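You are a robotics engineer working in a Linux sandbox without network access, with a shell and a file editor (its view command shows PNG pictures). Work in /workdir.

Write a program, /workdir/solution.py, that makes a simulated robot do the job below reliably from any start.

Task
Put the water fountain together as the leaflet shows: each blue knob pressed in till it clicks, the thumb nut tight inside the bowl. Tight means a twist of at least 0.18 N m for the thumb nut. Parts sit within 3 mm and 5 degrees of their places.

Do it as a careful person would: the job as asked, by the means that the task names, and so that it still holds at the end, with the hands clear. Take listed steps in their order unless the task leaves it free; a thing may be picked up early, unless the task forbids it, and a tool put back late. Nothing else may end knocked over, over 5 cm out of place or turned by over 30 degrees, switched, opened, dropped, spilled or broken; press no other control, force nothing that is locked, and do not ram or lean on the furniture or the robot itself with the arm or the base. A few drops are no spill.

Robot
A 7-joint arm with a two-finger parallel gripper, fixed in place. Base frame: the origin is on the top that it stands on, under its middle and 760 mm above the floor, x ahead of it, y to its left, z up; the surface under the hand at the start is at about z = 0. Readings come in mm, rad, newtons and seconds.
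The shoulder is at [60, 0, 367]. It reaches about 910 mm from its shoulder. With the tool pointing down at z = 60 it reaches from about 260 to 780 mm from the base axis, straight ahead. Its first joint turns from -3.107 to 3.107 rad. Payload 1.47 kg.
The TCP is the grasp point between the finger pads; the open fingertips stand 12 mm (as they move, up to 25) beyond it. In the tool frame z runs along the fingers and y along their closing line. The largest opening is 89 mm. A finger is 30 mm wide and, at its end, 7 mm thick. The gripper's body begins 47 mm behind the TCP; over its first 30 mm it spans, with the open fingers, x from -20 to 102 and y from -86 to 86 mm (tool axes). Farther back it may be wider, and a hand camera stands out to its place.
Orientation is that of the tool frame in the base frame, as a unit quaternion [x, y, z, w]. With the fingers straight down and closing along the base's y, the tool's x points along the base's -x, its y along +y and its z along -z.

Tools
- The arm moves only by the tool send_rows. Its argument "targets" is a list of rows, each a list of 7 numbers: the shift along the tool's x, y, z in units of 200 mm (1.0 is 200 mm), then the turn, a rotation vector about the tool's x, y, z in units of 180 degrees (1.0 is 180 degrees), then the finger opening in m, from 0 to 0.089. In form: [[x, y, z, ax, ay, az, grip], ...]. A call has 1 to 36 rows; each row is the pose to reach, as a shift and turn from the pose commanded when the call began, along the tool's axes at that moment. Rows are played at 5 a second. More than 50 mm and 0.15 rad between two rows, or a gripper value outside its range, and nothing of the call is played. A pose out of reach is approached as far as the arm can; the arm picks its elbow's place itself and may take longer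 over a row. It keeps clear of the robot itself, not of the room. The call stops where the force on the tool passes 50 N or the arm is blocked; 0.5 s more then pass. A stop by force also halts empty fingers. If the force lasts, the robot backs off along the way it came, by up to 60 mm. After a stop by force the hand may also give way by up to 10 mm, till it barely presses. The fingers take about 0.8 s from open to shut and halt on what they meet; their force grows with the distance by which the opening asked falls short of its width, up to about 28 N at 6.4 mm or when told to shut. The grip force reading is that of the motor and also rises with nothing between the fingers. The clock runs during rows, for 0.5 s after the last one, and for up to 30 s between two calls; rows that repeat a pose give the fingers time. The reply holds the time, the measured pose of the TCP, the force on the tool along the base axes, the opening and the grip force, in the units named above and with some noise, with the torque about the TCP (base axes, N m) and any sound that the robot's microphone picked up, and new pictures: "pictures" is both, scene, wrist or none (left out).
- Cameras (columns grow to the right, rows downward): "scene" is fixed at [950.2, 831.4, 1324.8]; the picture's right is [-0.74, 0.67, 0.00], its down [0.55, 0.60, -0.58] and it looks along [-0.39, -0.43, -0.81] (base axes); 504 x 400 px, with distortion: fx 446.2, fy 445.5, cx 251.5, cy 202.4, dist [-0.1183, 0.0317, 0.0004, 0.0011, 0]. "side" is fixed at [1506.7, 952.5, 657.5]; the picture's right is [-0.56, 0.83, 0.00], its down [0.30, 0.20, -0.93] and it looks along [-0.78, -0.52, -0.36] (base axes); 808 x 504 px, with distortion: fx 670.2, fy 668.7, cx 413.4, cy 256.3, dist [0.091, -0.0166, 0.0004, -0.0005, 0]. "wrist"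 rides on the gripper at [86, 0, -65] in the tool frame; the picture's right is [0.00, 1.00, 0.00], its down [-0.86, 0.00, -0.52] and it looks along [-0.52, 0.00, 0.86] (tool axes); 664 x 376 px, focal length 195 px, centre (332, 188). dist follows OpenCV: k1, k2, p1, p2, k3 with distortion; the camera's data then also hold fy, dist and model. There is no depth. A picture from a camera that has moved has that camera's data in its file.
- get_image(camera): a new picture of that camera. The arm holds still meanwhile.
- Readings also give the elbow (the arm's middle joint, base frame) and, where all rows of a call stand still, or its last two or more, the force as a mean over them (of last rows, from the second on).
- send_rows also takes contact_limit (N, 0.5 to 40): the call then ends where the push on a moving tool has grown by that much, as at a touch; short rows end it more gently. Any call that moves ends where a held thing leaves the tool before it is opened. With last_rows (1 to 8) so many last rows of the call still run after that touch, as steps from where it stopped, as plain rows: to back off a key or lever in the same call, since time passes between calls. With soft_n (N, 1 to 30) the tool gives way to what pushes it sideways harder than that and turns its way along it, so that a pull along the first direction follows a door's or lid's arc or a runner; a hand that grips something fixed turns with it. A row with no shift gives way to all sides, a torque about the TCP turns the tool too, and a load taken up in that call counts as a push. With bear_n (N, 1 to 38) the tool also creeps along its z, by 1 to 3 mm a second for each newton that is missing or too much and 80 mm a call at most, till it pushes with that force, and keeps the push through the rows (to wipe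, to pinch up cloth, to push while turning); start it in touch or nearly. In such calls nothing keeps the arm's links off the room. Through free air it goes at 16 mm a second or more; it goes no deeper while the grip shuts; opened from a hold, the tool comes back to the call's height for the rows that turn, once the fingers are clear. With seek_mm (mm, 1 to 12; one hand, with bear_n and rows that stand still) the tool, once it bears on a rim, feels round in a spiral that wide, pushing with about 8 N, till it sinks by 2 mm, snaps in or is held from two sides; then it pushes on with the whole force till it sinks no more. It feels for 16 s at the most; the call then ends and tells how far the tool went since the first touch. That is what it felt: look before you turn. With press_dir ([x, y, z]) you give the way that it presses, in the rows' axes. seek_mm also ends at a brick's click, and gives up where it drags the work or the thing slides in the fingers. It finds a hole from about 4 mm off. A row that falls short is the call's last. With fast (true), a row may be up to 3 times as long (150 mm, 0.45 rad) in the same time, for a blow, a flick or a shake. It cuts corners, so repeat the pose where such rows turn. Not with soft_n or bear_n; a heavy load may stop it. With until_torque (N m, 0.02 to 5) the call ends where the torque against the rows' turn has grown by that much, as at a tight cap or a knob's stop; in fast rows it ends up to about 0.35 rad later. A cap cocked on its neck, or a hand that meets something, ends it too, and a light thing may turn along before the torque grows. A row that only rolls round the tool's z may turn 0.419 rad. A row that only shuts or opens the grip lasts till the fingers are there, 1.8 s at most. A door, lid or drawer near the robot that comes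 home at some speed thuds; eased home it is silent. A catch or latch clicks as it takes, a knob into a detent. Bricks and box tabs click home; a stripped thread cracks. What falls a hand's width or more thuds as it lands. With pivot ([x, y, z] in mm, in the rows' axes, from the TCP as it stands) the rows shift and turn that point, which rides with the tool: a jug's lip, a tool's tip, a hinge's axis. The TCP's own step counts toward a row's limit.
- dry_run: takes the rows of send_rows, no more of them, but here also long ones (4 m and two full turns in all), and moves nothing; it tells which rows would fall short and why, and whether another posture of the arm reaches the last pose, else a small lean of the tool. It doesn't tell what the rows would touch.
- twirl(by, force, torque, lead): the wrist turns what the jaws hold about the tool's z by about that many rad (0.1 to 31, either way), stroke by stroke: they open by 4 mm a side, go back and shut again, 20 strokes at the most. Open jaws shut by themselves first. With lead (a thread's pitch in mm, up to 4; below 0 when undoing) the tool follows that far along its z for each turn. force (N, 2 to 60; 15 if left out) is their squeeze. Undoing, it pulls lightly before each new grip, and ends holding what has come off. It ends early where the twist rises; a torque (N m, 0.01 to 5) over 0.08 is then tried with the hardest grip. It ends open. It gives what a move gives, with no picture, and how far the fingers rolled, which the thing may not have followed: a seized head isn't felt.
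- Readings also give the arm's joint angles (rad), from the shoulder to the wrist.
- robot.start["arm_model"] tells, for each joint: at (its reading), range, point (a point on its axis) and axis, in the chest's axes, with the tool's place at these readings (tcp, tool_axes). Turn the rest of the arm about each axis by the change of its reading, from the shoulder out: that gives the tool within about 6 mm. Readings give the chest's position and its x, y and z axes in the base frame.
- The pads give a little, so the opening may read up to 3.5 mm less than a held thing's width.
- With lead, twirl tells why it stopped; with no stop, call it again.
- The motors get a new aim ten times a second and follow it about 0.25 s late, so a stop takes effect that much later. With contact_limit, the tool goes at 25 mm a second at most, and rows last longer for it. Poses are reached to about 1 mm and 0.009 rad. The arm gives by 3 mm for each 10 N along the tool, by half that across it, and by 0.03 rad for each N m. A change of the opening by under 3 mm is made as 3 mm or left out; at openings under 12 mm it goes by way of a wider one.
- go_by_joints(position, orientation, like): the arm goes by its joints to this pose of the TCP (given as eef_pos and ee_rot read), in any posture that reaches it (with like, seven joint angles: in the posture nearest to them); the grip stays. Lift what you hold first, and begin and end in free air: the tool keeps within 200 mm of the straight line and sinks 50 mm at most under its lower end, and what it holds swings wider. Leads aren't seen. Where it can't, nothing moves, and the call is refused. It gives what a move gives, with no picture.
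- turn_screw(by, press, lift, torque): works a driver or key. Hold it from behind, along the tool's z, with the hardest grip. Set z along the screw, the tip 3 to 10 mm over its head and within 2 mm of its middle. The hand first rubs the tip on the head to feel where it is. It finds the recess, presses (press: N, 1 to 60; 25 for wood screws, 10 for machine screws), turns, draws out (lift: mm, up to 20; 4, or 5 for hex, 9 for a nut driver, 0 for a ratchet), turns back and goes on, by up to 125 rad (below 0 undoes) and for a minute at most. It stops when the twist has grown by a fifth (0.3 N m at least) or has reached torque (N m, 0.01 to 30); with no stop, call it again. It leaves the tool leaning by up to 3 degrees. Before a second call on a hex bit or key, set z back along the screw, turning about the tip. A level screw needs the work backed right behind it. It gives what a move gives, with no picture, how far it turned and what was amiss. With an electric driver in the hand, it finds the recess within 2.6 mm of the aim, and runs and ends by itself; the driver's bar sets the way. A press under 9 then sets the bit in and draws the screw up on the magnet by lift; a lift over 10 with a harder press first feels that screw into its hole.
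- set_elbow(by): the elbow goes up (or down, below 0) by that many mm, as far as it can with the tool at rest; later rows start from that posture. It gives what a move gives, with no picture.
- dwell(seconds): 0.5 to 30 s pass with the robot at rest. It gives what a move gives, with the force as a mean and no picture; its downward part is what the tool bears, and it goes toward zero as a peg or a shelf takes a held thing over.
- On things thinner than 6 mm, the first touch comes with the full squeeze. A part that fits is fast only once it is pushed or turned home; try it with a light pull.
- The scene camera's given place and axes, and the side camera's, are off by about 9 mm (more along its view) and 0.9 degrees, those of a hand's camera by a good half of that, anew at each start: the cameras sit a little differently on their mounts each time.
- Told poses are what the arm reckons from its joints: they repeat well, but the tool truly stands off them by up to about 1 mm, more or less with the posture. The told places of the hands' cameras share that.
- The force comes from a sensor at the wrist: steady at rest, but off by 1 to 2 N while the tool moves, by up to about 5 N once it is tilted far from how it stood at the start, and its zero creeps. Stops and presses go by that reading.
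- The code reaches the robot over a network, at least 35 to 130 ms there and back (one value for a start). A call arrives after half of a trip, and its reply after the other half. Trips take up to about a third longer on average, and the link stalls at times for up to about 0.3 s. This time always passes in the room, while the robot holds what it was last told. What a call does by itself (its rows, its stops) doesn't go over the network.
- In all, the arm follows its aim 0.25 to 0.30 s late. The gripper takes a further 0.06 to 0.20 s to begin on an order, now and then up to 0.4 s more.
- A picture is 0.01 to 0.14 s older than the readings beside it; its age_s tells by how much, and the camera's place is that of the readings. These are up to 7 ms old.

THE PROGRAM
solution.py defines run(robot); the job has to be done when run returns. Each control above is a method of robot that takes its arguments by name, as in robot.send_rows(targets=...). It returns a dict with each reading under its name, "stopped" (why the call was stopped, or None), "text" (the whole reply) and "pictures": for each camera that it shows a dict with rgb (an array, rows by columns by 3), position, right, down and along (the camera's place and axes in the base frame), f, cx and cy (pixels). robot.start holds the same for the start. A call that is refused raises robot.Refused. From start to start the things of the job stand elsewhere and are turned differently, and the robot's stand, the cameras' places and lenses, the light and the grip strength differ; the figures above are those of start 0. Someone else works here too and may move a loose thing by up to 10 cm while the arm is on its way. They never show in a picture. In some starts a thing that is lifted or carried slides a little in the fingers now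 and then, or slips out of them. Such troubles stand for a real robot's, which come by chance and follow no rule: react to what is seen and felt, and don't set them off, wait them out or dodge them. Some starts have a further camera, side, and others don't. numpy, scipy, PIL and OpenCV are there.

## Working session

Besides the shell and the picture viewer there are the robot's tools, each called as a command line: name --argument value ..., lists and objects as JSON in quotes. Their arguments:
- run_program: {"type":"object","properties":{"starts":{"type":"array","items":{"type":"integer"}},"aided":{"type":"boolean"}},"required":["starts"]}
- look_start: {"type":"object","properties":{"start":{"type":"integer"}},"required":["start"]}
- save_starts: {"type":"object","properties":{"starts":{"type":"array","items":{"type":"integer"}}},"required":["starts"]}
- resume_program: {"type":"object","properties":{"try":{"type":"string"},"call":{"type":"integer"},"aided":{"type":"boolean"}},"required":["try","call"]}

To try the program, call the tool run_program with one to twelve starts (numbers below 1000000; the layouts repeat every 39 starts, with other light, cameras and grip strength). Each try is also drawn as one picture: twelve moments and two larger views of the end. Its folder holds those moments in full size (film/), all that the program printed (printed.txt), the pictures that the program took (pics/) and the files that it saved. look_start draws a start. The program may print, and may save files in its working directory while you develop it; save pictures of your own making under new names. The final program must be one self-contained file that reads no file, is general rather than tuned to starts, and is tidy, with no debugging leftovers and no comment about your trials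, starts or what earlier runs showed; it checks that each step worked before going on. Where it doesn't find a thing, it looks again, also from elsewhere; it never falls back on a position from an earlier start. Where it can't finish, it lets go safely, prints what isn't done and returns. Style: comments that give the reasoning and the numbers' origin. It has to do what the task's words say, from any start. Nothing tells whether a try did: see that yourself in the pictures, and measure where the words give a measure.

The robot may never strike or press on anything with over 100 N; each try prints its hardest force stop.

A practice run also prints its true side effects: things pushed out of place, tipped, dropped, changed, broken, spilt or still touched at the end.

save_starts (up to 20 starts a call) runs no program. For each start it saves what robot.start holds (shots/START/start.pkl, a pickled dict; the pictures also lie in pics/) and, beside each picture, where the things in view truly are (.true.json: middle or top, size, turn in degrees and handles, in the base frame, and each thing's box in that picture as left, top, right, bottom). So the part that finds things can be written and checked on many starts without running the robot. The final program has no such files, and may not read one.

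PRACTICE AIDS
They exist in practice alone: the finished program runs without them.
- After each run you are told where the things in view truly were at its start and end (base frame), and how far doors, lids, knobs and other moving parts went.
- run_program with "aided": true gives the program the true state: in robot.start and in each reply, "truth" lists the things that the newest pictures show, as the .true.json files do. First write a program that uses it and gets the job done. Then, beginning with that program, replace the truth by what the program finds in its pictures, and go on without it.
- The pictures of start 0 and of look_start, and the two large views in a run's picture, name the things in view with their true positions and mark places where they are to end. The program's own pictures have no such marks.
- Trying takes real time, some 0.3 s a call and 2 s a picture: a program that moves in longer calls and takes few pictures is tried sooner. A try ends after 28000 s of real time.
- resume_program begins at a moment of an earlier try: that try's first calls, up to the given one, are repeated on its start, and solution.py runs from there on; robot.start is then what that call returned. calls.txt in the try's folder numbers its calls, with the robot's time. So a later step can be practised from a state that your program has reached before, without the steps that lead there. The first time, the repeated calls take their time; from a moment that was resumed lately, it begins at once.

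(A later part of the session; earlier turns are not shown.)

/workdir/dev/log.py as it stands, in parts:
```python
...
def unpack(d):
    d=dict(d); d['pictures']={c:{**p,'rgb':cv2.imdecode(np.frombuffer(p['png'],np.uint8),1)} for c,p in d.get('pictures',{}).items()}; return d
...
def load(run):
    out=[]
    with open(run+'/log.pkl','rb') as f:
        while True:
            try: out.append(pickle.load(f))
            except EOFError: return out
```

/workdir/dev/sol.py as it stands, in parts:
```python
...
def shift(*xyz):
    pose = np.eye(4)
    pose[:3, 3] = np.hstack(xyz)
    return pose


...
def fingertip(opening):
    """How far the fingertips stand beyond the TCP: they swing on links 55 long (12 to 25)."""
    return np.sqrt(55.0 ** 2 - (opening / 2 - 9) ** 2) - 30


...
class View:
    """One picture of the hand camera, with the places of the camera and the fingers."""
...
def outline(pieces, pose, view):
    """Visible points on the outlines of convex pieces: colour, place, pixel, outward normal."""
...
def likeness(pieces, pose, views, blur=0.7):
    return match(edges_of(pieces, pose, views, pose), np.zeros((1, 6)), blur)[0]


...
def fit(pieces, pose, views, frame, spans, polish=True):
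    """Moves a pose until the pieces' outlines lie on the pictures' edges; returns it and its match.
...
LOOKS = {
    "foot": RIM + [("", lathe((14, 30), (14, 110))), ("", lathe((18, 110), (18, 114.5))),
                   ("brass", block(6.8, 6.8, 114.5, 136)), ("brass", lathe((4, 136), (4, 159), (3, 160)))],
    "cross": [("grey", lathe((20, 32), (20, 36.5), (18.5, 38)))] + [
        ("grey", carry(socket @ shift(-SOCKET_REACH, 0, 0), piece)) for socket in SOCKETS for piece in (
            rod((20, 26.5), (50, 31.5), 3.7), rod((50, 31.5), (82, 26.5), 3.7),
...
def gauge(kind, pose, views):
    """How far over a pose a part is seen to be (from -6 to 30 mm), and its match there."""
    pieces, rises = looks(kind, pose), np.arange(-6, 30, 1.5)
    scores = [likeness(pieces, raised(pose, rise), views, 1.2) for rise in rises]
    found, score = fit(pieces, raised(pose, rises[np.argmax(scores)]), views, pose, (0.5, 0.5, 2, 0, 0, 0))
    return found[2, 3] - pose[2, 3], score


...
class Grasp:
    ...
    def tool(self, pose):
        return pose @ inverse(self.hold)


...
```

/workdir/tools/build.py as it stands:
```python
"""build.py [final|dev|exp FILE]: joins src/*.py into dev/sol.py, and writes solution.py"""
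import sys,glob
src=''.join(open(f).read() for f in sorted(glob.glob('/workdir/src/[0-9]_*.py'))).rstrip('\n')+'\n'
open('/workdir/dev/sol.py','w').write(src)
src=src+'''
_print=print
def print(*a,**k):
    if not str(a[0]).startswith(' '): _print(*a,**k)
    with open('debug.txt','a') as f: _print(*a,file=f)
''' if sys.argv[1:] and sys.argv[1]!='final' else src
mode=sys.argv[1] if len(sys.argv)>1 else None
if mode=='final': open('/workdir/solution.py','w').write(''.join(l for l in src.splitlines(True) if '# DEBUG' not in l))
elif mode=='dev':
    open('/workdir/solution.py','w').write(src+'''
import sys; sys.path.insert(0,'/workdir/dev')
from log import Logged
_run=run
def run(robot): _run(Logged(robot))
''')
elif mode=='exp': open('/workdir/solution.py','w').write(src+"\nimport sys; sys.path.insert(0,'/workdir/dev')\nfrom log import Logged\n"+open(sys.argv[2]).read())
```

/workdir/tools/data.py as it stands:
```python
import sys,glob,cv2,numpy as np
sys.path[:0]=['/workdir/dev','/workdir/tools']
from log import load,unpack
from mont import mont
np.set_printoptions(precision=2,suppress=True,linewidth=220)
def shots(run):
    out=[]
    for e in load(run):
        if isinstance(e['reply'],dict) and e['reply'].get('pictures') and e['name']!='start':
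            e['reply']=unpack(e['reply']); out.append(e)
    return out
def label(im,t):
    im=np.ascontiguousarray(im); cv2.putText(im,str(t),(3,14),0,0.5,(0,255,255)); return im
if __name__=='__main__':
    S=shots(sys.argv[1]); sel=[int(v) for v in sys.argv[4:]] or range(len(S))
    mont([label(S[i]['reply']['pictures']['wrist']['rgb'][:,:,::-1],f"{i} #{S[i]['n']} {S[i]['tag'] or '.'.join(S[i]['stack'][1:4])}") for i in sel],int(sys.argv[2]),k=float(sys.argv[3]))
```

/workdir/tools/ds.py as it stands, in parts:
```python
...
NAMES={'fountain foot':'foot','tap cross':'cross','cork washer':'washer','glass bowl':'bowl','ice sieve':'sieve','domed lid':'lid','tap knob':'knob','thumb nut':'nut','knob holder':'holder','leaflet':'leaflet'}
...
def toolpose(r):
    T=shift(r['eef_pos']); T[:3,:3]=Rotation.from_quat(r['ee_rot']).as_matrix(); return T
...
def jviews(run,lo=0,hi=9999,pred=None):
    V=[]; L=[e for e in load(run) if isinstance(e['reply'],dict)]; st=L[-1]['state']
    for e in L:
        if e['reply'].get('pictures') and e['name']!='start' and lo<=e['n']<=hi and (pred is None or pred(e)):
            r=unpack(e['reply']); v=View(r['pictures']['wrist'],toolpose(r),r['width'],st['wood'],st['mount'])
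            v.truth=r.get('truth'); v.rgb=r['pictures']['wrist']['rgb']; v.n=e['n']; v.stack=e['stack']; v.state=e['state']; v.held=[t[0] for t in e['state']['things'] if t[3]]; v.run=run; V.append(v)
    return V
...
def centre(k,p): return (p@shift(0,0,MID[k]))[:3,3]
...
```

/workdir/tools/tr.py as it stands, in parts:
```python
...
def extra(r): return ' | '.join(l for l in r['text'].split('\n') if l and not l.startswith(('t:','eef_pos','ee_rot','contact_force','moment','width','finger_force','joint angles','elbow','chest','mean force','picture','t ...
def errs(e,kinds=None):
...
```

run_program --starts '[234,237,240,241,242,249]' --aided true

```text
start 234: the program ran to its end; ended at 1038 s after 496 calls; force stops 0; side effects: none; picture: runs/025_start234/film.png
truly, at the start (base frame, mm): fountain foot middle [387.0, 197.0, 80.0], turned 84.0 degrees; tap cross middle [453.0, -10.0, 19.0], turned 145.0 degrees; cork washer middle [429.0, -339.0, 4.0], turned 143.0 degrees; glass bowl middle [245.0, -130.0, 38.0], turned 90.0 degrees; ice sieve middle [381.0, 531.0, 16.0], turned 94.0 degrees; domed lid middle [430.0, 362.0, 33.0], turned 90.0 degrees; tap knob middle [258.0, 335.0, 12.0], turned 32.0 degrees; tap knob middle [329.0, 379.0, 12.0], turned 123.0 degrees; tap knob middle [270.0, 382.0, 12.0], turned 82.0 degrees; tap knob middle [269.0, 426.0, 12.0], turned -180.0 degrees; thumb nut middle [337.0, -244.0, 16.0], turned -141.0 degrees
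truly, at the end (base frame, mm): fountain foot middle [386.0, 197.0, 80.0], turned 83.0 degrees; tap cross middle [386.0, 197.0, 118.0], turned 173.0 degrees; cork washer middle [386.0, 197.0, 141.0], turned -135.0 degrees; glass bowl middle [386.0, 197.0, 182.0], turned -113.0 degrees; ice sieve middle [386.0, 198.0, 220.0], turned 59.0 degrees; domed lid middle [385.0, 198.0, 248.0], turned 100.0 degrees; tap knob middle [295.0, 208.0, 142.0], turned 68.0 degrees; tap knob middle [477.0, 185.0, 142.0], turned -7.0 degrees; tap knob middle [374.0, 105.0, 142.0], turned 9.0 degrees; tap knob middle [397.0, 288.0, 142.0], turned 97.0 degrees; thumb nut middle [386.0, 197.0, 174.0], turned -116.0 degrees
With the knob: the fingers cannot get at the knob.
The fountain is put together.

start 237: the program ran to its end; ended at 1210 s after 661 calls; force stops 0; side effects: none; picture: runs/025_start237/film.png
truly, at the start (base frame, mm): fountain foot middle [329.0, 147.0, 80.0], turned 88.0 degrees; tap cross middle [349.0, -55.0, 19.0], turned 139.0 degrees; cork washer middle [337.0, -320.0, 4.0], turned -113.0 degrees; glass bowl middle [229.0, -61.0, 38.0], turned 105.0 degrees; ice sieve middle [335.0, 475.0, 16.0], turned 90.0 degrees; domed lid middle [380.0, 312.0, 33.0], turned 90.0 degrees; tap knob middle [268.0, 374.0, 12.0], turned 130.0 degrees; tap knob middle [263.0, 306.0, 12.0], turned -40.0 degrees; tap knob middle [277.0, 625.0, 12.0], turned 138.0 degrees; tap knob middle [212.0, 625.0, 12.0], turned -45.0 degrees; thumb nut middle [189.0, -307.0, 16.0], turned 110.0 degrees
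truly, at the end (base frame, mm): fountain foot middle [329.0, 147.0, 80.0], turned 88.0 degrees; tap cross middle [329.0, 147.0, 118.0], turned 178.0 degrees; cork washer middle [329.0, 147.0, 141.0], turned -11.0 degrees; glass bowl middle [329.0, 147.0, 182.0], turned -123.0 degrees; ice sieve middle [329.0, 147.0, 220.0], turned 58.0 degrees; domed lid middle [328.0, 146.0, 248.0], turned 103.0 degrees; tap knob middle [332.0, 239.0, 142.0], turned 30.0 degrees; tap knob middle [237.0, 150.0, 142.0], turned -148.0 degrees; tap knob middle [421.0, 144.0, 142.0], turned 12.0 degrees; tap knob middle [326.0, 55.0, 142.0], turned -62.0 degrees; thumb nut middle [329.0, 147.0, 174.0], turned -16.0 degrees
With the knob: a part slipped out of the fingers.
With the knob: the fingers did not get round the knob.
The fountain is put together.

start 240: the program ran to its end; ended at 1110 s after 537 calls; force stops 0; side effects: none; picture: runs/025_start240/film.png
truly, at the start (base frame, mm): fountain foot middle [350.0, 140.0, 80.0], turned 90.0 degrees; tap cross middle [396.0, -71.0, 19.0], turned 134.0 degrees; cork washer middle [312.0, -77.0, 4.0], turned 64.0 degrees; glass bowl middle [195.0, -180.0, 38.0], turned 90.0 degrees; ice sieve middle [323.0, 459.0, 16.0], turned 84.0 degrees; domed lid middle [368.0, 296.0, 33.0], turned 89.0 degrees; tap knob middle [261.0, 320.0, 12.0], turned 99.0 degrees; tap knob middle [352.0, 582.0, 12.0], turned -36.0 degrees; tap knob middle [250.0, 651.0, 12.0], turned -86.0 degrees; tap knob middle [299.0, 621.0, 12.0], turned -36.0 degrees; thumb nut middle [287.0, -300.0, 16.0], turned 66.0 degrees
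truly, at the end (base frame, mm): fountain foot middle [349.0, 136.0, 80.0], turned 86.0 degrees; tap cross middle [349.0, 136.0, 118.0], turned 175.0 degrees; cork washer middle [350.0, 135.0, 141.0], turned 0.0 degrees; glass bowl middle [350.0, 136.0, 182.0], turned -109.0 degrees; ice sieve middle [350.0, 136.0, 220.0], turned 55.0 degrees; domed lid middle [350.0, 135.0, 248.0], turned 82.0 degrees; tap knob middle [441.0, 129.0, 142.0], turned -35.0 degrees; tap knob middle [356.0, 228.0, 142.0], turned 22.0 degrees; tap knob middle [257.0, 143.0, 142.0], turned -165.0 degrees; tap knob middle [342.0, 44.0, 142.0], turned -141.0 degrees; thumb nut middle [349.0, 136.0, 174.0], turned -67.0 degrees
With the knob: a part slipped out of the fingers.
With the nut: a part slipped out of the fingers.
With the lid: the lid did not go on.
The fountain is put together.

start 241: the program ran to its end; ended at 1024 s after 485 calls; force stops 0; side effects: none; picture: runs/025_start241/film.png
truly, at the start (base frame, mm): fountain foot middle [350.0, -10.0, 80.0], turned 90.0 degrees; tap cross middle [382.0, -220.0, 19.0], turned 144.0 degrees; cork washer middle [320.0, -324.0, 4.0], turned 62.0 degrees; glass bowl middle [195.0, -330.0, 38.0], turned 90.0 degrees; ice sieve middle [335.0, 325.0, 16.0], turned 90.0 degrees; domed lid middle [349.0, 165.0, 33.0], turned 84.0 degrees; tap knob middle [229.0, 137.0, 12.0], turned 128.0 degrees; tap knob middle [251.0, 454.0, 12.0], turned -98.0 degrees; tap knob middle [291.0, 415.0, 12.0], turned -169.0 degrees; tap knob middle [215.0, 214.0, 12.0], turned -174.0 degrees; thumb nut middle [257.0, -467.0, 16.0], turned -60.0 degrees
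truly, at the end (base frame, mm): fountain foot middle [349.0, -10.0, 80.0], turned 89.0 degrees; tap cross middle [349.0, -10.0, 118.0], turned 89.0 degrees; cork washer middle [350.0, -11.0, 141.0], turned 46.0 degrees; glass bowl middle [349.0, -10.0, 182.0], turned -166.0 degrees; ice sieve middle [350.0, -10.0, 220.0], turned 29.0 degrees; domed lid middle [350.0, -10.0, 248.0], turned 37.0 degrees; tap knob middle [348.0, -102.0, 142.0], turned -30.0 degrees; tap knob middle [351.0, 82.0, 142.0], turned 57.0 degrees; tap knob middle [441.0, -12.0, 142.0], turned -1.0 degrees; tap knob middle [257.0, -8.0, 142.0], turned -110.0 degrees; thumb nut middle [349.0, -10.0, 174.0], turned -33.0 degrees
With the knob: a place is out of the arm's reach.
With the knob: a place is out of the arm's reach.
REFUSED go_by_joints it found no way there; nothing moved
The fountain is put together.

start 242: the program ran to its end; ended at 1153 s after 538 calls; force stops 0; side effects: none; picture: runs/025_start242/film.png
truly, at the start (base frame, mm): fountain foot middle [369.0, -2.0, 80.0], turned 86.0 degrees; tap cross middle [399.0, -213.0, 19.0], turned 133.0 degrees; cork washer middle [378.0, -289.0, 4.0], turned 125.0 degrees; glass bowl middle [245.0, -290.0, 38.0], turned 89.0 degrees; ice sieve middle [385.0, 325.0, 16.0], turned 90.0 degrees; domed lid middle [430.0, 162.0, 33.0], turned 90.0 degrees; tap knob middle [297.0, 115.0, 12.0], turned 144.0 degrees; tap knob middle [275.0, 476.0, 12.0], turned 177.0 degrees; tap knob middle [317.0, 494.0, 12.0], turned 120.0 degrees; tap knob middle [379.0, 426.0, 12.0], turned 172.0 degrees; thumb nut middle [386.0, -430.0, 16.0], turned 114.0 degrees; knob holder middle [260.0, 340.0, 10.0], turned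 180.0 degrees
truly, at the end (base frame, mm): fountain foot middle [368.0, -2.0, 80.0], turned 86.0 degrees; tap cross middle [368.0, -2.0, 118.0], turned 176.0 degrees; cork washer middle [367.0, -2.0, 141.0], turned -167.0 degrees; glass bowl middle [367.0, -3.0, 182.0], turned -170.0 degrees; ice sieve middle [367.0, -2.0, 220.0], turned 53.0 degrees; domed lid middle [366.0, -1.0, 248.0], turned 80.0 degrees; tap knob middle [276.0, 4.0, 142.0], turned 87.0 degrees; tap knob middle [361.0, -94.0, 142.0], turned 178.0 degrees; tap knob middle [375.0, 89.0, 142.0], turned 26.0 degrees; tap knob middle [460.0, -9.0, 142.0], turned 1.0 degrees; thumb nut middle [368.0, -2.0, 174.0], turned -155.0 degrees
With the knob: the fingers did not get round the knob.
With the knob: a part slipped out of the fingers.
With the lid: the lid does not sit right.
The fountain is put together.

start 249: the program ran to its end; ended at 1045 s after 523 calls; force stops 0; side effects: none; picture: runs/025_start249/film.png
truly, at the start (base frame, mm): fountain foot middle [361.0, 6.0, 80.0], turned 88.0 degrees; tap cross middle [447.0, -217.0, 19.0], turned 148.0 degrees; cork washer middle [395.0, -260.0, 4.0], turned 92.0 degrees; glass bowl middle [245.0, -330.0, 38.0], turned 90.0 degrees; ice sieve middle [385.0, 325.0, 16.0], turned 90.0 degrees; domed lid middle [430.0, 162.0, 33.0], turned 90.0 degrees; tap knob middle [254.0, 213.0, 12.0], turned -16.0 degrees; tap knob middle [333.0, 153.0, 12.0], turned -49.0 degrees; tap knob middle [390.0, 431.0, 12.0], turned 34.0 degrees; tap knob middle [286.0, 471.0, 12.0], turned -136.0 degrees; thumb nut middle [347.0, -414.0, 16.0], turned 176.0 degrees; knob holder middle [279.0, 350.0, 10.0], turned 180.0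 degrees; leaflet middle [56.0, 485.0, 133.0], turned 73.0 degrees
truly, at the end (base frame, mm): fountain foot middle [361.0, 5.0, 80.0], turned 87.0 degrees; tap cross middle [361.0, 5.0, 118.0], turned -93.0 degrees; cork washer middle [361.0, 5.0, 141.0], turned 178.0 degrees; glass bowl middle [361.0, 5.0, 182.0], turned -154.0 degrees; ice sieve middle [361.0, 4.0, 220.0], turned 42.0 degrees; domed lid middle [360.0, 3.0, 248.0], turned 73.0 degrees; tap knob middle [366.0, 97.0, 142.0], turned -3.0 degrees; tap knob middle [453.0, 0.0, 142.0], turned -5.0 degrees; tap knob middle [355.0, -86.0, 142.0], turned -17.0 degrees; tap knob middle [269.0, 11.0, 142.0], turned 60.0 degrees; thumb nut middle [361.0, 5.0, 174.0], turned -52.0 degrees
With the cross: a part slipped out of the fingers.
With the knob: the fingers cannot get at the knob.
With the sieve: a part slipped out of the fingers.
The fountain is put together.
```

```bash
cd /workdir && for s in 240 242 249; do echo == $s; grep -vE "pitch|near|sockets" runs/025_start$s/debug.txt | cut -c1-90 | tr '\n' '|'; echo; done; cat tools/tr.py tools/ph.py tools/st.py
```

```text
== 240
 over cross 0.2 1.7 0.29| released 2.1 0.37| over knob -2.7 8.8 0.04| snap 18|With the knob: a part slipped out of the fingers.| foot [-0.6 -0.3] 0.5| over knob -1.7 24.8 0.06| snap 18| over knob -1.7 10.3 0.0| snap 18| replan knob| over knob -3.4 0.6 0.1| snap 26| over washer -0.1 -0.1 0.42| released -0.9 0.43| over bowl 5.7 0.3 0.22| released 0.6 0.4|With the nut: a part slipped out of the fingers.| foot [-0.4  0.1] 0.41| over nut -0.3 1.8 0.54| twists [0.   0.26 0.3  0.32 0.4 ]| released 0.2 0.71| over sieve 0.8 1.2 0.3| released 1.6 0.38| over lid 9.8 27.6 0.06| over lid 5.2 20.7 0.07| over lid 5.3 20.6 0.07|With the lid: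 the lid did not go on.| foot [-1.4 -3.6] 0.45| over lid 0.3 1.1 0.17| released 0.4 0.25|The fountain is put together.|
== 242
 over cross 6.3 2.7 0.31| released 1.1 0.33| over knob -2.2 -4.5 0.1| snap 26| over knob -2.3 -5.0 0.02| snap 18|With the knob: the fingers did not get round the knob.| foot [ 2.2 -0.8] 0.49|With the knob: a part slipped out of the fingers.| foot [ 2.1 -0.6] 0.48| over knob 4.9 11.5 0.07| over knob -2.8 4.1 0.06| snap 18| over knob -3.9 5.0 0.01| snap 22| over washer 8.2 6.7 0.4| over washer 1.0 -0.3 0.4| released -2.4 0.43| over bowl 5.6 -1.4 0.3| released -1.1 0.26| over nut -0.4 0.6 0.44| twists [0.   0.3  0.41]| released -2.4 0.67| over sieve 7.3 0.9 0.25| released 1.2 0.23| over lid 5.2 2.8 0.15| released 6.8 0.25|With the lid: the lid does not sit right.| foot [ 2.3 -0.5] 0.36| foot [-0.7 -0.4] 0.37| foot [-0.3  0.1] 0.39| over lid 6.5 7.0 0.18| over lid 1.2 1.8 0.16| released 1.7 0.24|The fountain is put together.|
== 249
With the cross: a part slipped out of the fingers.| over cross 24.3 20.5 0.28| over cross 6.9 3.7 0.28| released 1.5 0.33| over knob -1.5 16.6 0.02| snap 26| over knob -2.5 21.0 0.0| snap 18| over knob 5.7 18.3 -0.0| over knob -2.2 -3.8 -0.0| snap 18| replan knob|With the knob: the fingers cannot get at the knob.| foot [-0.2 -1.3] 0.47| replan knob| over knob -3.4 19.0 0.0| snap 18| over washer 22.4 22.1 0.54| over washer 0.4 0.4 0.27| released -0.8 0.41| over bowl 5.7 0.5 0.23| released 0.4 0.31| over nut -0.7 2.2 0.47| twists [0.   0.36]| released -1.5 0.72|With the sieve: a part slipped out of the fingers.| foot [-0.8 -2.2] 0.34| over sieve 13.1 14.7 0.26| over sieve 0.1 1.8 0.26| released 4.9 0.14| over lid 0.3 1.8 0.16| released 1.8 0.17|The fountain is put together.|
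"""tr.py RUN from to: one line per call"""
import sys; sys.path.insert(0,'/workdir/tools')
from ds import *
def extra(r): return ' | '.join(l for l in r['text'].split('\n') if l and not l.startswith(('t:','eef_pos','ee_rot','contact_force','moment','width','finger_force','joint angles','elbow','chest','mean force','picture','truth','joints allow')))
def errs(e,kinds=None):
    out=[]
    r=e['reply']
    for k,p,seated,held in e['state']['things']:
        if kinds and k not in kinds and not held: continue
        if held: p=toolpose(r)@e['state']['hold']
        c=(p@shift(0,0,{'knob':17,'nut':24.5,'cross':19,'foot':80,'washer':4,'bowl':37.5,'sieve':16,'lid':32.5,'holder':10,'leaflet':0}[k]))[:3,3]
        L=[t for t in r.get('truth') or [] if NAMES[t['name']]==k]
        if not L: continue
        t=min(L,key=lambda t:np.linalg.norm(t['centre']-c))
        d=np.array(t['centre'])-c
        if np.linalg.norm(d)>150: continue
        s=f"{'*' if held else ''}{k}{d.round(1)} t{t['tilt']:.0f}"
        if k in('cross','foot'): s+=f" y{(t['yaw']-bearing(p[:3,0])+45)%90-45:.1f}"
        out.append(s)
    return ' '.join(out)
if __name__=='__main__':
    L=load(sys.argv[1]); a,b=int(sys.argv[2]),int(sys.argv[3]); kinds=sys.argv[4:] or ['foot']
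    for e in L:
        if not a<=e['n']<=b: continue
        r=e['reply']
        if isinstance(r,str): print('REFUSED',r[:200]); continue
        o={k:v for k,v in e['kw'].items() if k not in('targets','position','orientation','like','press_dir','pictures')}
        print(e['n'],f"{r['t']:.0f}s",'.'.join(e['stack'][-3:]),o or '',np.array(r['eef_pos']).round(1),'F',np.array(r.get('mean force',r['contact_force'])).round(1),'w',r['width'],extra(r)[:230],errs(e,kinds) if r.get('pictures') and e['state'] else '')
"""ph.py RUN from to: phases with positions"""
import sys; sys.path.insert(0,'/workdir/tools')
from ds import *
L=[e for e in load(sys.argv[1]) if isinstance(e['reply'],dict)]; last=None
for e in L:
    if not int(sys.argv[2])<=e['n']<=int(sys.argv[3]): continue
    k='.'.join(e['stack'][1:3])
    if k!=last or (e['reply'].get('pictures') and 'take' in k): print(e['n'],k,np.array(e['reply']['eef_pos']).round().astype(int),end=' | ')
    last=k
"""st.py RUN n: bench state vs truth"""
import sys; sys.path.insert(0,'/workdir/tools')
from ds import *
def show(run,n):
    L=[e for e in load(run) if isinstance(e['reply'],dict)]
    e=L[-1] if n<0 else [e for e in L if e['n']==n][0]
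    TT=[]
    for f in L:
        if f['n']<=e['n'] and f['reply'].get('truth'): TT=[t for t in TT if not any(u['name']==t['name'] and (t['name']!='tap knob' or np.linalg.norm(np.subtract(u['centre'],t['centre']))<5) for u in f['reply']['truth'])]+f['reply']['truth']
    for k,p,s,h in e['state']['things']:
        if s: continue
        c=centre(k,p); T=[t for t in TT if NAMES[t['name']]==k]
        t=min(T,key=lambda t:np.linalg.norm(t['centre']-c)) if T else None
        print(f"  {k}{'*' if h else ''}",c.round(),'up' if upright(p) else 'ly',round(bearing(p[:3,0] if upright(p) else -p[:3,2])),t and (t['centre'],t['yaw'],t['tilt']))
if __name__=='__main__': show(sys.argv[1],int(sys.argv[2]))
```

```bash
cd /workdir && cat > tools/seq.py <<'E'
"""seq.py RUN KIND: the calls while a kind is held or being fastened"""
import sys; sys.path.insert(0,'/workdir/tools')
from tr import *
L=[e for e in load(sys.argv[1]) if isinstance(e['reply'],dict) and e['state']]
kind=sys.argv[2]; last=-9
for e in L:
    h=[k for k,p,s,h in e['state']['things'] if h]
    if h==[kind]: last=e['n']
    if e['n']-last>4 or 'travel' in e['stack'] and 'let_go' not in e['stack'] or 'twist' in e['stack']: continue
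    r=e['reply']; o={k:v for k,v in e['kw'].items() if k in('bear_n','seek_mm','contact_limit')}
    print(e['n'],'.'.join(e['stack'][-4:-1]),*o.values(),np.array(r['eef_pos']).round(1),'F',np.array(r.get('mean force',r['contact_force'])).round(0),'w',r['width'],extra(r)[:130],errs(e,['foot',kind]) if r.get('pictures') else '')
E
python tools/seq.py runs/025_start240 lid; echo; python tools/seq.py runs/025_start242 lid
```

```text
477 put_on.step.line [368.3 294.8 176.4] F [-0.  0. -2.] w 23.4  
481 bring.lower.look [349.6 138.8 331.8] F [-0. -0. -2.] w 23.4  foot[ 0.   1.3 -0. ] t0 y0.2 *lid[4.3 3.2 0.6] t18
482 bring.lower.line 4 [350.1 138.5 297.6] F [-0.  0. -2.] w 23.4 stopped in row 14: the force on the tool changed by as much as was asked; the commanded pose now lies on the row's line, as far al 
483 fasten.settle.press 4 [351.2 139.3 296.7] F [0. 1. 2.] w 23.4  
484 settle.arrived.look [351.2 139.3 296.7] F [1. 2. 2.] w 23.4  foot[ 0.   1.3 -0. ] t0 y0.2 *lid[3.4 2.5 0.7] t16
485 fasten.settle.press 8 3 [354.7 139.8 292.1] F [4. 1. 6.] w 23.4 the tool went since the first touch: [3.1, 0.2, -4.5] 
486 settle.arrived.look [354.7 139.8 292.1] F [0. 1. 7.] w 23.4  foot[-1.  -1.7 -0. ] t0 y-2.8 *lid[2.  1.  0.3] t7
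487 fasten.settle.press 8 6 [351.7 142.8 292.2] F [ 2. -0.  6.] w 23.4 the tool went since the first touch: [-3.1, 3.2, 0.1] 
488 settle.arrived.look [351.6 142.8 292.2] F [ 4. -2.  5.] w 23.4  foot[-2.  -1.7  1. ] t1 y-3.8 *lid[2.2 1.2 0.2] t7
489 put_on.let_go.line 8 [348.6 142.5 308.3] F [-0.  0. -2.] w 23.4  
490 put_on.let_go.line [348.3 142.8 379.7] F [-0.  0. -2.] w 23.4  
491 lay_down.lower.go [571.   52.  280.1] F [-0.  0. -2.] w 23.4  
492 lay_down.lower.go [ 544.7 -125.1  175.3] F [-1.  0. -2.] w 23.4  
493 lay_down.lower.line 4 [ 545.2 -125.6   77.8] F [-0.  0. -2.] w 23.4 stopped in row 36: the force on the tool changed by as much as was asked; the commanded pose now lies on the row's line, as far al 
494 lay_down.release.jaws [ 544.6 -125.    77.6] F [-1.  0. -1.] w 36.8  
495 lay_down.release.line [ 544.1 -125.   183.1] F [-1.  0. -1.] w 36.8  
524 put_on.step.line [ 544.1 -125.8  176.2] F [-1.  0. -2.] w 23.4  
528 bring.lower.look [349.3 135.1 332.1] F [-1. -0. -2.] w 23.4  foot[ 0.4  0.9 -0. ] t0 y-3.8 *lid[-1.4 -0.2 -0.7] t0
529 bring.lower.line 4 [349.4 135.1 287.1] F [-0.  0. -1.] w 23.4 stopped in row 16: the force on the tool changed by as much as was asked; the commanded pose now lies on the row's line, as far al 
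530 fasten.settle.press 4 [350.1 135.6 287.2] F [-1.  1.  3.] w 23.4  
531 settle.arrived.look [350.1 135.6 287.2] F [-1.  1.  3.] w 23.4  foot[ 0.4  0.9 -0. ] t0 y-3.8 *lid[-0.2 -0.6 -0.8] t0
532 fasten.release.jaws [350.1 135.6 287.1] F [-1.  0. -1.] w 36.8  
533 fasten.release.line [349.2 134.8 315.1] F [-0.  0. -1.] w 36.8  
534 step.fasten.look [349.2 134.7 315. ] F [-1.  0. -1.] w 36.8  foot[ 0.4  0.9 -0. ] t0 y-3.8 lid[ 1.4 -0.1 -0.5] t0
535 step.fasten.line [349.1 135.2 335.3] F [-0.  0. -1.] w 36.8  

454 put_on.step.line [431.5 160.8 176.1] F [-0.  0. -1.] w 23.6  
458 bring.lower.look [366.6  -2.5 331.6] F [-0.  0. -1.] w 23.6  foot[ 0.9  0.4 -0. ] t0 y0.0 *lid[-6.6  0.6  0.8] t0
459 bring.lower.line 4 [367.3  -2.4 292.6] F [-1.  0. -1.] w 23.6 stopped in row 16: the force on the tool changed by as much as was asked; the commanded pose now lies on the row's line, as far al 
460 fasten.settle.press 4 [367.8  -2.3 292.1] F [ 0. -0.  3.] w 23.6  
461 settle.arrived.look [367.8  -2.3 292.1] F [ 0. -1.  3.] w 23.6  foot[ 0.9  0.4 -0. ] t0 y0.0 *lid[-7.9  0.4  1.3] t2
462 fasten.release.jaws [367.5  -2.1 292.1] F [-0.  0. -0.] w 36.7  
463 fasten.release.line [366.9  -2.3 320.4] F [-0.  0. -0.] w 36.7  
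464 step.fasten.look [367.   -2.6 320.6] F [-0.  0.  0.] w 36.7  foot[ 0.9  0.4 -0. ] t0 y0.0 lid[-5.1  0.4  4.5] t4
465 put_on.let_go.jaws [367.   -2.7 320.5] F [-0.  0.  0.] w 44.8  
529 fasten.settle.press 4 [368.4  -2.5 293.4] F [-0.  1.  4.] w 23.6  
530 settle.arrived.look [368.4  -2.5 293.4] F [-0.  1.  4.] w 23.6  foot[-1.3  0.8 -0. ] t0 y0.0 *lid[-5.4  0.4 -2. ] t4
531 fasten.settle.press 8 3 [370.4  -1.3 288.1] F [ 3. -0.  8.] w 23.6 the tool went since the first touch: [2.0, 1.4, -5.2] | stopped in row 10: it sank and bears again, or is held from two sides; the 
532 settle.arrived.look [370.5  -1.3 288.1] F [-0.  0.  0.] w 23.6  foot[-1.3  0.8 -0. ] t0 y0.0 *lid[-4.7  0.4 -1.7] t0
533 fasten.release.jaws [370.5  -1.3 288. ] F [-0.  0.  0.] w 36.7  
534 fasten.release.line [370.6  -0.9 318.4] F [ 0. -0.  0.] w 36.7  
535 step.fasten.look [370.7  -1.1 318.4] F [-0. -0.  0.] w 36.7  foot[-1.3  0.8 -0. ] t0 y0.0 lid[-3.3  1.8 -0.5] t0
536 step.fasten.line [369.9  -0.9 338.4] F [-0.  0.  0.] w 36.7  
```

```bash
cd /workdir && cat > /tmp/t37.py <<'E'
import sys; sys.path.insert(0,'/workdir/tools')
from ds import *
D=[]
for run in sorted(glob.glob('/workdir/runs/01[89]_*')+glob.glob('/workdir/runs/02[0125]_*')):
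    try: L=[e for e in load(run) if isinstance(e['reply'],dict) and e['state']]
    except Exception: continue
    st=L[-1]['state']
    for e in L:
        if e['reply'].get('pictures') and 'lower' in e['stack'] and ('bring' in e['stack'] or 'seat' in e['stack']):
            h=[t[0] for t in e['state']['things'] if t[3]]
            if h and h[0]!='knob': D.append((run[-7:],h[0],e,st['wood']))
pickle.dump(D,open('/tmp/hover.pkl','wb'))
R=collections.defaultdict(list)
for run,k,e,w in D:
    T=toolpose(e['reply']); p=T@e['state']['hold']
    t=[t for t in e['reply']['truth'] if NAMES[t['name']]==k]
    if not t: continue
    d=(np.array(t[0]['centre'])-centre(k,p))@T[:3,:3]
    R[k].append(f"{d[0]:.0f},{d[1]:.0f},{d[2]:.0f}"+(f"/t{t[0]['tilt']:.0f}" if t[0]['tilt'] else ''))
for k,v in R.items(): print(k,*v)
E
python /tmp/t37.py
```

```text
cross 1,0,-0 0,-0,4 1,-0,-1 -0,-1,0 1,0,0 -1,-0,0 0,-0,2 0,-0,0 1,1,0 -0,-1,0 1,-0,-0 1,0,-0 -1,0,-0 1,1,0 1,-0,0 2,0,0 -0,0,-0 -0,0,0 2,0,0 1,0,-1 1,1,0 -0,1,0 1,-1,1 1,-0,0 0,-0,-0 1,1,0 -0,-1,-0 -2,-0,7
washer -0,-0,-0 -0,-0,0 -2,-1,1 0,1,0 -1,-0,0 1,0,-0 -1,-1,1 2,-0,-0 -1,-0,1 -2,0,0 1,0,0 -1,-1,-0 2,1,0 -0,-0,0 1,-0,-0 0,-0,0 0,0,-0 -1,1,1 0,-0,0 0,-0,1 1,-1,-0 1,0,-0 0,-1,1 -2,-1,0
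bowl 1,-1,1/t1 1,-0,1/t1 -1,1,1/t1 -0,-0,1/t1 -1,1,1/t1 -0,-1,0/t1 -1,-0,2/t1 -0,1,1/t1 -1,1,4/t1 -0,-1,1/t1 -0,-1,-0/t1 -1,-1,1 1,0,6/t1 1,0,1/t1 -0,-1,0/t1 1,-1,8/t1 0,-1,0/t1 0,-0,1/t1 -1,-1,6/t1 -0,-1,0/t1 0,-1,6/t1 -1,-0,6/t1
nut -1,0,0 -0,1,-0 0,-1,0 -1,0,-1 -0,0,-0 -2,0,-0 -0,0,-0 -0,0,-0 -1,-0,-0 0,0,0/t1 -1,1,0 0,0,0 -2,1,0 0,-0,-0/t1 -1,0,0 -1,-0,0 -1,-1,-0 -1,0,0 -2,-0,-0
sieve -0,0,-0 -0,0,-0 -1,-0,-0 -1,1,7 1,-0,-0 -2,-0,0 0,-0,1 -0,0,-0 -0,0,-0 -0,0,0 1,-0,-0 2,-0,0 -0,-0,-0 0,-0,-0 -1,0,0 -0,-0,0 -0,-0,0 -0,-1,8/t1 -2,1,0
lid -1,-0,1 -0,1,-0 -0,-1,-0/t2 -1,0,0 1,-0,0 -2,-1,0/t1 -1,-0,0 -1,-0,-1 -0,0,0 0,-1,-0 1,0,-0/t3 2,-0,1 1,1,1/t5 1,-0,0 -1,0,-0 5,-1,-1/t18 -1,-0,1 -0,0,0 -7,-0,-1 -2,-0,0
```

```bash
cd /workdir && python tools/tr.py runs/025_start242 447 458 lid | cut -c1-210; python tools/tr.py runs/025_start240 470 481 lid | cut -c1-210; cat > /tmp/t38.py <<'E'
import sys; sys.path.insert(0,'/workdir/tools')
from ds import *
ims=[]
for run,n in (('025_start242',458),('025_start240',481),('025_start240',528),('025_start242',464)):
    v=jviews('runs/'+run,n,n)[0]; im=cv2.resize(v.rgb[:,:,::-1],None,fx=1,fy=1); im=((im/255.)**.75*255).astype(np.uint8)
    p=v.tool@v.state['hold'] if v.held else [p for k,p,s,h in v.state['things'] if k=='lid'][0]
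    for c,_,px,n in outline(LOOKS['lid'],p,v):
        for q in px: cv2.circle(im,tuple(int(round(x)) for x in q),1,(0,255,0),-1)
    ims.append(im[:,100:564])
cv2.imwrite('/tmp/a.png',np.vstack([np.hstack(ims[:2]),np.hstack(ims[2:])]))
E
python /tmp/t38.py
```

```text
447 988s take.look.send  [432.9 162.5 176.5] F [-0.5  0.1  0.3] w 37.3  lid[-2.  -1.2  0.5] t0
448 989s take.line.send  [432.  162.1 176.4] F [-0.2  0.2  0.2] w 37.3  
449 992s take.line.send {'contact_limit': 6} [431.5 161.6 106.1] F [-0.2  0.1  0.1] w 37.3  
450 993s take.look.send  [431.6 161.5 106.2] F [-0.3  0.1  0.3] w 37.3  lid[-1.4 -0.   0.5] t0
451 994s take.line.send  [431.6 161.5 106.2] F [-0.3  0.1  0.3] w 37.3  
452 996s take.line.send {'contact_limit': 6} [431.4 161.4  70.9] F [-0.3  0.4 -0.2] w 37.3  
453 998s take.jaws.send  [431.5 161.5  70.6] F [-0.4  0.3  0.3] w 23.6  
454 1000s step.line.send  [431.5 160.8 176.1] F [-0.5  0.1 -1.2] w 23.6  
455 1002s travel.line.send  [431.3 162.2 265.3] F [-0.1  0.4 -1.2] w 23.6  
456 1004s lower.go.travel  [580.8 110.6 285.3] F [-0.1  0.  -1.5] w 23.6  
457 1006s lower.go.travel  [366.1  -1.6 331.6] F [-0.1  0.2 -1. ] w 23.6  
458 1008s lower.look.send  [366.6  -2.5 331.6] F [-0.4  0.2 -1. ] w 23.6  *lid[-6.6  0.6  0.8] t0
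470 964s take.look.send  [368.5 295.  175.8] F [-0.4  0.1 -0.7] w 36.8  lid[-0.   1.2  0.5] t0
471 964s take.line.send  [368.5 295.  175.8] F [-0.4  0.1 -0.7] w 36.8  
472 968s take.line.send {'contact_limit': 6} [368.  295.  105.9] F [-0.4  0.  -0.7] w 36.8  
473 969s take.look.send  [368.  295.  106.1] F [-0.4 -0.1 -0.6] w 36.8  lid[-0.5  1.3  0.5] t0
474 970s take.line.send  [368. 295. 106.] F [-0.2  0.  -0.7] w 36.8  
475 972s take.line.send {'contact_limit': 6} [369.  294.9  70.9] F [-0.2 -0.2 -0.7] w 36.8  
476 973s take.jaws.send  [369.  294.9  71. ] F [-0.6 -0.  -0.6] w 23.4  
477 975s step.line.send  [368.3 294.8 176.4] F [-0.2  0.2 -2.2] w 23.4  
478 977s travel.line.send  [368.7 294.1 266.1] F [-0.4 -0.1 -2.2] w 23.4  
479 979s lower.go.travel  [511.8 312.1 272.9] F [-0.6 -0.1 -2.2] w 23.4  
480 981s lower.go.travel  [349.8 138.8 331.7] F [-0.6  0.1 -1.8] w 23.4  
481 982s lower.look.send  [349.6 138.8 331.8] F [-0.4 -0.  -1.9] w 23.4  *lid[4.3 3.2 0.6] t18
```

View /tmp/a.png

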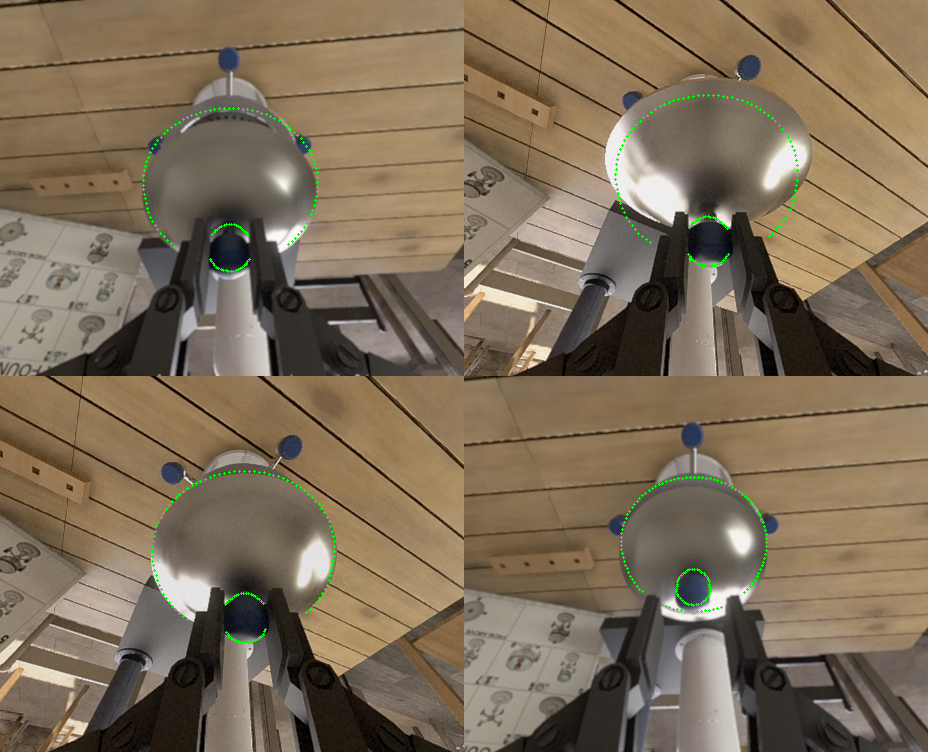

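```bash
cd /workdir && cat > /tmp/t39.py <<'E'
import sys; sys.path.insert(0,'/workdir/tools')
from ds import *
D=pickle.load(open('/tmp/hover.pkl','rb'))
R=collections.defaultdict(list)
for run,k,e,w in D:
    r=unpack(e['reply']); T=toolpose(r); p=T@e['state']['hold']
    v=View(r['pictures']['wrist'],T,r['width'],w,e['state']['mount'])
    t=[t for t in r['truth'] if NAMES[t['name']]==k]
    if not t: continue
    fr=T@shift(0,0,fingertip(r['width'])-10)
    s0=likeness(LOOKS[k],p,[v]); q=p
    for sp in ((8,0,8,0,20,0),(3,0,3,0,6,0)): q,s=fit(LOOKS[k],q,[v],fr,sp)
    d0=(np.array(t[0]['centre'])-centre(k,p))@T[:3,:3]; d=(centre(k,q)-centre(k,p))@T[:3,:3]
    R[k].append(f"{d0[0]:.0f},{d0[2]:.0f},{t[0]['tilt']:.0f}>{d[0]:.0f},{d[2]:.0f},{np.degrees(np.arccos(min(1,q[2,2]))):.0f}({100*s0:.0f}>{100*s:.0f})".replace('-0','0'))
for k,v in R.items(): print(k,*v,'\n')
E
python /tmp/t39.py
```

```text
cross 1,0,0>1,-1,1(28>31) 0,4,0>0,3,0(17>39) 1,-1,0>0,-2,0(18>37) 0,0,0>1,-2,0(29>41) 1,0,0>1,-1,0(28>36) -1,0,0>0,-1,0(24>35) 0,2,0>1,2,1(24>33) 0,0,0>0,-1,0(18>36) 1,0,0>1,-1,1(25>33) 0,0,0>1,-2,0(28>36) 1,0,0>1,-2,0(22>35) 1,0,0>1,-2,0(21>36) -1,0,0>1,-2,0(25>34) 1,0,0>1,-1,0(26>33) 1,0,0>0,-2,0(24>38) 2,0,0>1,-1,0(32>40) 0,0,0>1,-1,0(28>34) 0,0,0>0,-1,0(24>33) 2,0,0>1,-1,0(27>29) 1,-1,0>0,-1,1(16>36) 1,0,0>0,-1,0(21>40) 0,0,0>1,-1,0(30>35) 1,1,0>1,-1,0(32>41) 1,0,0>1,-1,0(30>37) 0,0,0>0,-1,0(20>32) 1,0,0>1,-1,0(32>39) 0,0,0>1,-1,0(23>33) -2,7,0>0,7,3(9>31) 

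washer 0,0,0>-1,1,2(58>58) 0,0,0>-1,1,1(56>56) -2,1,0>-2,2,1(52>61) 0,0,0>0,-1,0(61>58) -1,0,0>-1,0,0(43>59) 1,0,0>-2,2,1(63>64) -1,1,0>2,-2,3(53>57) 2,0,0>1,0,1(54>63) -1,1,0>-3,2,0(45>58) -2,0,0>-2,1,1(48>65) 1,0,0>1,-1,0(60>60) -1,0,0>-2,0,2(37>57) 2,0,0>1,0,2(56>58) 0,0,0>0,0,2(54>61) 1,0,0>-1,1,0(61>64) 0,0,0>-1,1,0(59>62) 0,0,0>-2,0,0(37>62) -1,1,0>-1,1,1(57>60) 0,0,0>-2,1,1(51>56) 0,1,0>1,1,0(32>53) 1,0,0>2,-2,3(51>56) 1,0,0>1,-1,1(50>48) 0,1,0>-1,2,2(48>59) -2,0,0>1,-2,5(42>56) 

bowl 1,1,1>0,1,0(26>25) 1,1,1>0,1,0(14>15) -1,1,1>1,2,2(14>22) 0,1,1>0,2,0(11>24) -1,1,1>1,3,2(12>18) 0,0,1>-2,1,0(14>19) -1,2,1>0,2,1(8>18) 0,1,1>-3,2,7(13>17) -1,4,1>1,6,2(10>18) 0,1,1>-1,1,0(31>31) 0,0,1>-1,0,0(23>21) -1,1,0>4,2,2(10>17) 1,6,1>-2,5,6(0>18) 1,1,1>0,1,0(23>26) 0,0,1>-2,0,0(19>21) 1,8,1>6,0,1(3>17) 0,0,1>-1,2,2(10>18) 0,1,1>1,2,0(9>34) -1,6,1>-1,7,0(9>24) 0,0,1>-1,0,1(32>27) 0,6,1>0,8,1(2>30) -1,6,1>1,7,2(5>21) 

nut -1,0,0>0,-1,0(55>51) 0,0,0>0,0,1(60>57) 0,0,0>1,0,0(59>69) -1,-1,0>2,-3,0(54>46) 0,0,0>1,-2,0(55>52) -2,0,0>1,-3,0(56>47) 0,0,0>1,-2,0(64>56) 0,0,0>1,-2,1(53>47) -1,0,0>0,-1,1(46>48) 0,0,1>2,-2,0(49>56) -1,0,0>0,-1,1(55>56) 0,0,0>0,-2,1(53>53) -2,0,0>1,-1,0(51>46) 0,0,1>2,-4,0(73>63) -1,0,0>0,0,1(58>57) -1,0,0>1,-3,1(50>47) -1,0,0>1,-1,0(57>52) -1,0,0>0,0,0(40>41) -2,0,0>1,-2,1(49>45) 

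sieve 0,0,0>1,-1,3(16>21) 0,0,0>-1,-1,0(22>23) -1,0,0>0,-1,3(28>27) -1,7,0>-1,5,0(16>25) 1,0,0>0,-2,2(24>32) -2,0,0>0,-2,3(13>21) 0,1,0>0,-1,1(24>25) 0,0,0>0,-2,0(23>34) 0,0,0>0,-1,1(16>23) 0,0,0>1,1,4(21>23) 1,0,0>0,-1,1(18>25) 2,0,0>0,-2,2(25>31) 0,0,0>0,-1,2(17>24) 0,0,0>0,-1,3(26>31) -1,0,0>0,-1,2(26>30) 0,0,0>0,-1,2(18>26) 0,0,0>-1,-2,0(21>28) 0,8,1>2,7,3(8>25) -2,0,0>1,-1,2(18>24) 

lid -1,1,0>5,0,6(16>16) 0,0,0>-4,-3,8(10>13) 0,0,2>-2,2,8(12>15) -1,0,0>-6,-2,11(16>19) 1,0,0>-5,-1,8(18>17) -2,0,1>-2,-5,9(10>16) -1,0,0>0,-1,1(14>17) -1,-1,0>0,-2,0(13>18) 0,0,0>-5,-1,9(19>16) 0,0,0>-3,-3,8(19>18) 1,0,3>0,-1,8(9>20) 2,1,0>0,-1,0(21>20) 1,1,5>0,1,6(8>19) 1,0,0>0,0,0(21>21) -1,0,0>-5,-2,9(19>21) 5,-1,18>3,-2,21(2>21) -1,1,0>0,0,0(15>15) 0,0,0>0,-1,1(20>22) -7,-1,0>6,-3,6(9>12) -2,0,0>2,-2,1(12>13) 
```

```bash
cd /workdir && cat > /tmp/t40.py <<'E'
import sys; sys.path.insert(0,'/workdir/tools')
from ds import *
D=[]
for run in sorted(glob.glob('/workdir/runs/019_*')+glob.glob('/workdir/runs/02[0125]_*')):
    try: L=[e for e in load(run) if isinstance(e['reply'],dict) and e['state']]
    except Exception: continue
    st=L[-1]['state']; held=None
    for e in L:
        h=[t[0] for t in e['state']['things'] if t[3]]
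        held=h[0] if h else held
        if e['reply'].get('pictures') and e['stack'][-3]=='fasten': D.append((run[-7:],held,e,st['wood']))
pickle.dump(D,open('/tmp/after.pkl','wb'))
E
python /tmp/t40.py; cat > /tmp/t41.py <<'E'
import sys; sys.path.insert(0,'/workdir/tools')
from ds import *
D=pickle.load(open('/tmp/after.pkl','rb'))
R=collections.defaultdict(list)
for run,k,e,w in D:
    r=unpack(e['reply']); T=toolpose(r); p=[p for kk,p,s,h in e['state']['things'] if kk==k][0]
    v=View(r['pictures']['wrist'],T,r['width'],w,e['state']['mount'])
    t=[t for t in r['truth'] if NAMES[t['name']]==k]
    if not t: continue
    g,gs=gauge(k,p,[v]); q=p
    for sp in ((8,8,8,0,0,0),(2,2,2,0,0,0)): q,s=fit(LOOKS[k],q,[v],p,sp)
    A=T[:3,:3]*[1,-1,-1]
    d0=(np.array(t[0]['centre'])-centre(k,p))@A; d=(centre(k,q)-centre(k,p))@A
    R[k].append(f"[{d0[0]:.0f},{d0[1]:.0f},{d0[2]:.0f}>{d[0]:.0f},{d[1]:.0f},{d[2]:.0f} g{g:.1f} {100*gs:.0f}/{100*s:.0f}]".replace('-0,','0,').replace('-0>','0>').replace('-0 ','0 '))
for k,v in R.items(): print(k,*v,'\n')
E
python /tmp/t41.py
```

```text
cross [1,0,0>0,1,1 g0.9 34/35] [0,1,0>0,1,2 g2.3 41/41] [0,0,0>0,0,2 g1.7 44/44] [0,1,0>0,1,2 g1.7 34/35] [-1,-1,0>0,0,1 g1.1 35/36] [-1,1,0>0,1,1 g0.9 38/38] [0,0,0>0,0,2 g1.8 38/38] [0,0,0>0,0,2 g1.8 31/31] [2,0,0>0,1,2 g1.8 34/35] [1,1,0>2,1,1 g0.5 33/34] [0,0,0>0,0,2 g1.6 36/36] [0,0,0>1,1,1 g1.1 39/40] [1,1,0>1,0,2 g2.1 37/37] [-1,0,0>-1,-1,2 g1.9 31/33] [0,1,0>0,1,1 g1.1 33/34] [1,1,0>2,0,2 g1.5 33/33] 

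washer [0,-1,0>-1,0,-1 g-0.1 48/48] [0,1,0>0,0,-1 g-0.8 45/44] [0,0,0>-1,0,0 g0.2 40/41] [-1,1,0>-1,1,-1 g0.3 39/41] [0,0,0>-1,0,-1 g0.1 40/40] [0,0,0>-1,0,-1 g-0.2 44/44] [1,2,0>0,1,0 g-0.7 41/46] [1,1,0>0,1,0 g0.3 45/47] [0,2,0>0,2,-1 g-1.5 42/48] [1,1,0>0,0,-1 g-0.5 45/46] [0,2,0>1,1,-1 g-1.5 39/42] [1,1,0>1,0,0 g-0.9 43/44] [1,0,0>1,0,0 g-1.0 45/44] [1,1,0>0,0,-2 g-2.4 43/43] [0,2,0>0,1,0 g-0.8 41/42] 

bowl [0,1,0>-1,1,0 g-0.0 34/34] [-1,1,0>0,2,1 g-0.2 20/22] [0,-1,0>-1,0,0 g0.4 24/23] [-1,0,1>-1,0,1 g0.7 33/31] [0,1,1>0,1,0 g-0.4 31/35] [0,-1,0>-1,0,0 g0.4 19/17] [1,0,0>1,0,0 g0.5 30/32] [-1,1,0>-2,1,0 g0.2 49/43] [1,0,1>2,-1,0 g-0.3 30/33] [-1,0,0>-1,1,0 g-0.5 32/33] [0,0,1>0,1,0 g-0.1 37/43] [-1,1,1>-1,0,1 g0.6 40/39] [-1,1,0>-1,0,1 g0.7 33/30] [0,1,1>1,1,0 g-1.1 26/35] [-1,1,1>0,0,1 g0.4 31/31] 

nut [0,1,0>1,0,2 g0.4 58/55] [-2,0,0>1,1,2 g0.1 68/64] [1,-2,0>1,-1,2 g0.3 58/55] [-1,1,0>-1,1,1 g1.3 48/50] [-2,0,0>0,0,0 g0.6 54/56] [-2,0,0>-1,-1,4 g4.1 46/49] [0,1,0>0,0,0 g-0.1 66/63] [0,0,0>-1,0,1 g1.7 63/64] [0,0,0>1,0,1 g-0.3 59/56] [-1,0,0>0,0,1 g1.6 68/69] [0,0,0>0,0,1 g0.1 58/55] [0,1,0>1,0,2 g0.2 71/65] [-1,1,0>-1,1,0 g1.0 76/78] [1,1,0>1,1,-2 g-2.4 67/64] [1,0,0>0,-1,-2 g-1.5 72/72] 

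sieve [1,0,0>0,0,1 g1.4 38/36] [-1,0,0>1,1,2 g2.5 22/22] [1,-1,0>1,-1,2 g1.4 35/37] [0,0,0>0,0,2 g1.8 36/37] [-1,1,0>-1,1,1 g1.1 31/30] [-3,0,0>-4,1,1 g2.4 14/39] [0,0,0>0,-1,2 g1.6 36/37] [0,0,0>-1,0,1 g1.7 36/35] [-1,0,0>0,0,2 g1.5 34/35] [-2,0,0>-2,0,1 g1.6 32/40] [0,0,0>0,1,1 g1.3 35/35] [1,0,0>1,-1,2 g1.6 38/38] [0,1,0>1,0,2 g1.6 29/31] [0,0,0>1,1,1 g1.2 23/27] [1,2,0>2,2,2 g4.9 14/26] 

lid [2,0,-1>0,0,-1 g-0.5 28/28] [-2,-1,0>1,1,2 g1.0 22/23] [0,-1,-1>0,0,1 g0.9 26/25] [-1,-1,-1>0,0,2 g1.8 27/27] [0,0,0>1,0,0 g-0.6 23/24] [-1,1,0>-2,2,1 g1.7 18/22] [2,0,0>2,-1,1 g-0.1 22/26] [2,0,-1>1,0,1 g0.2 33/34] [-1,0,-1>0,-1,0 g0.2 22/23] [-1,2,-1>-1,1,0 g0.0 23/25] [-1,0,0>1,1,1 g0.9 29/29] [1,-1,-1>1,-1,1 g0.4 25/26] [0,1,-1>1,1,1 g0.5 28/29] [-5,0,4>1,0,7 g6.8 25/26] [-3,2,0>-1,2,1 g1.7 24/25] [-1,0,-1>1,1,2 g1.8 17/18] 
```

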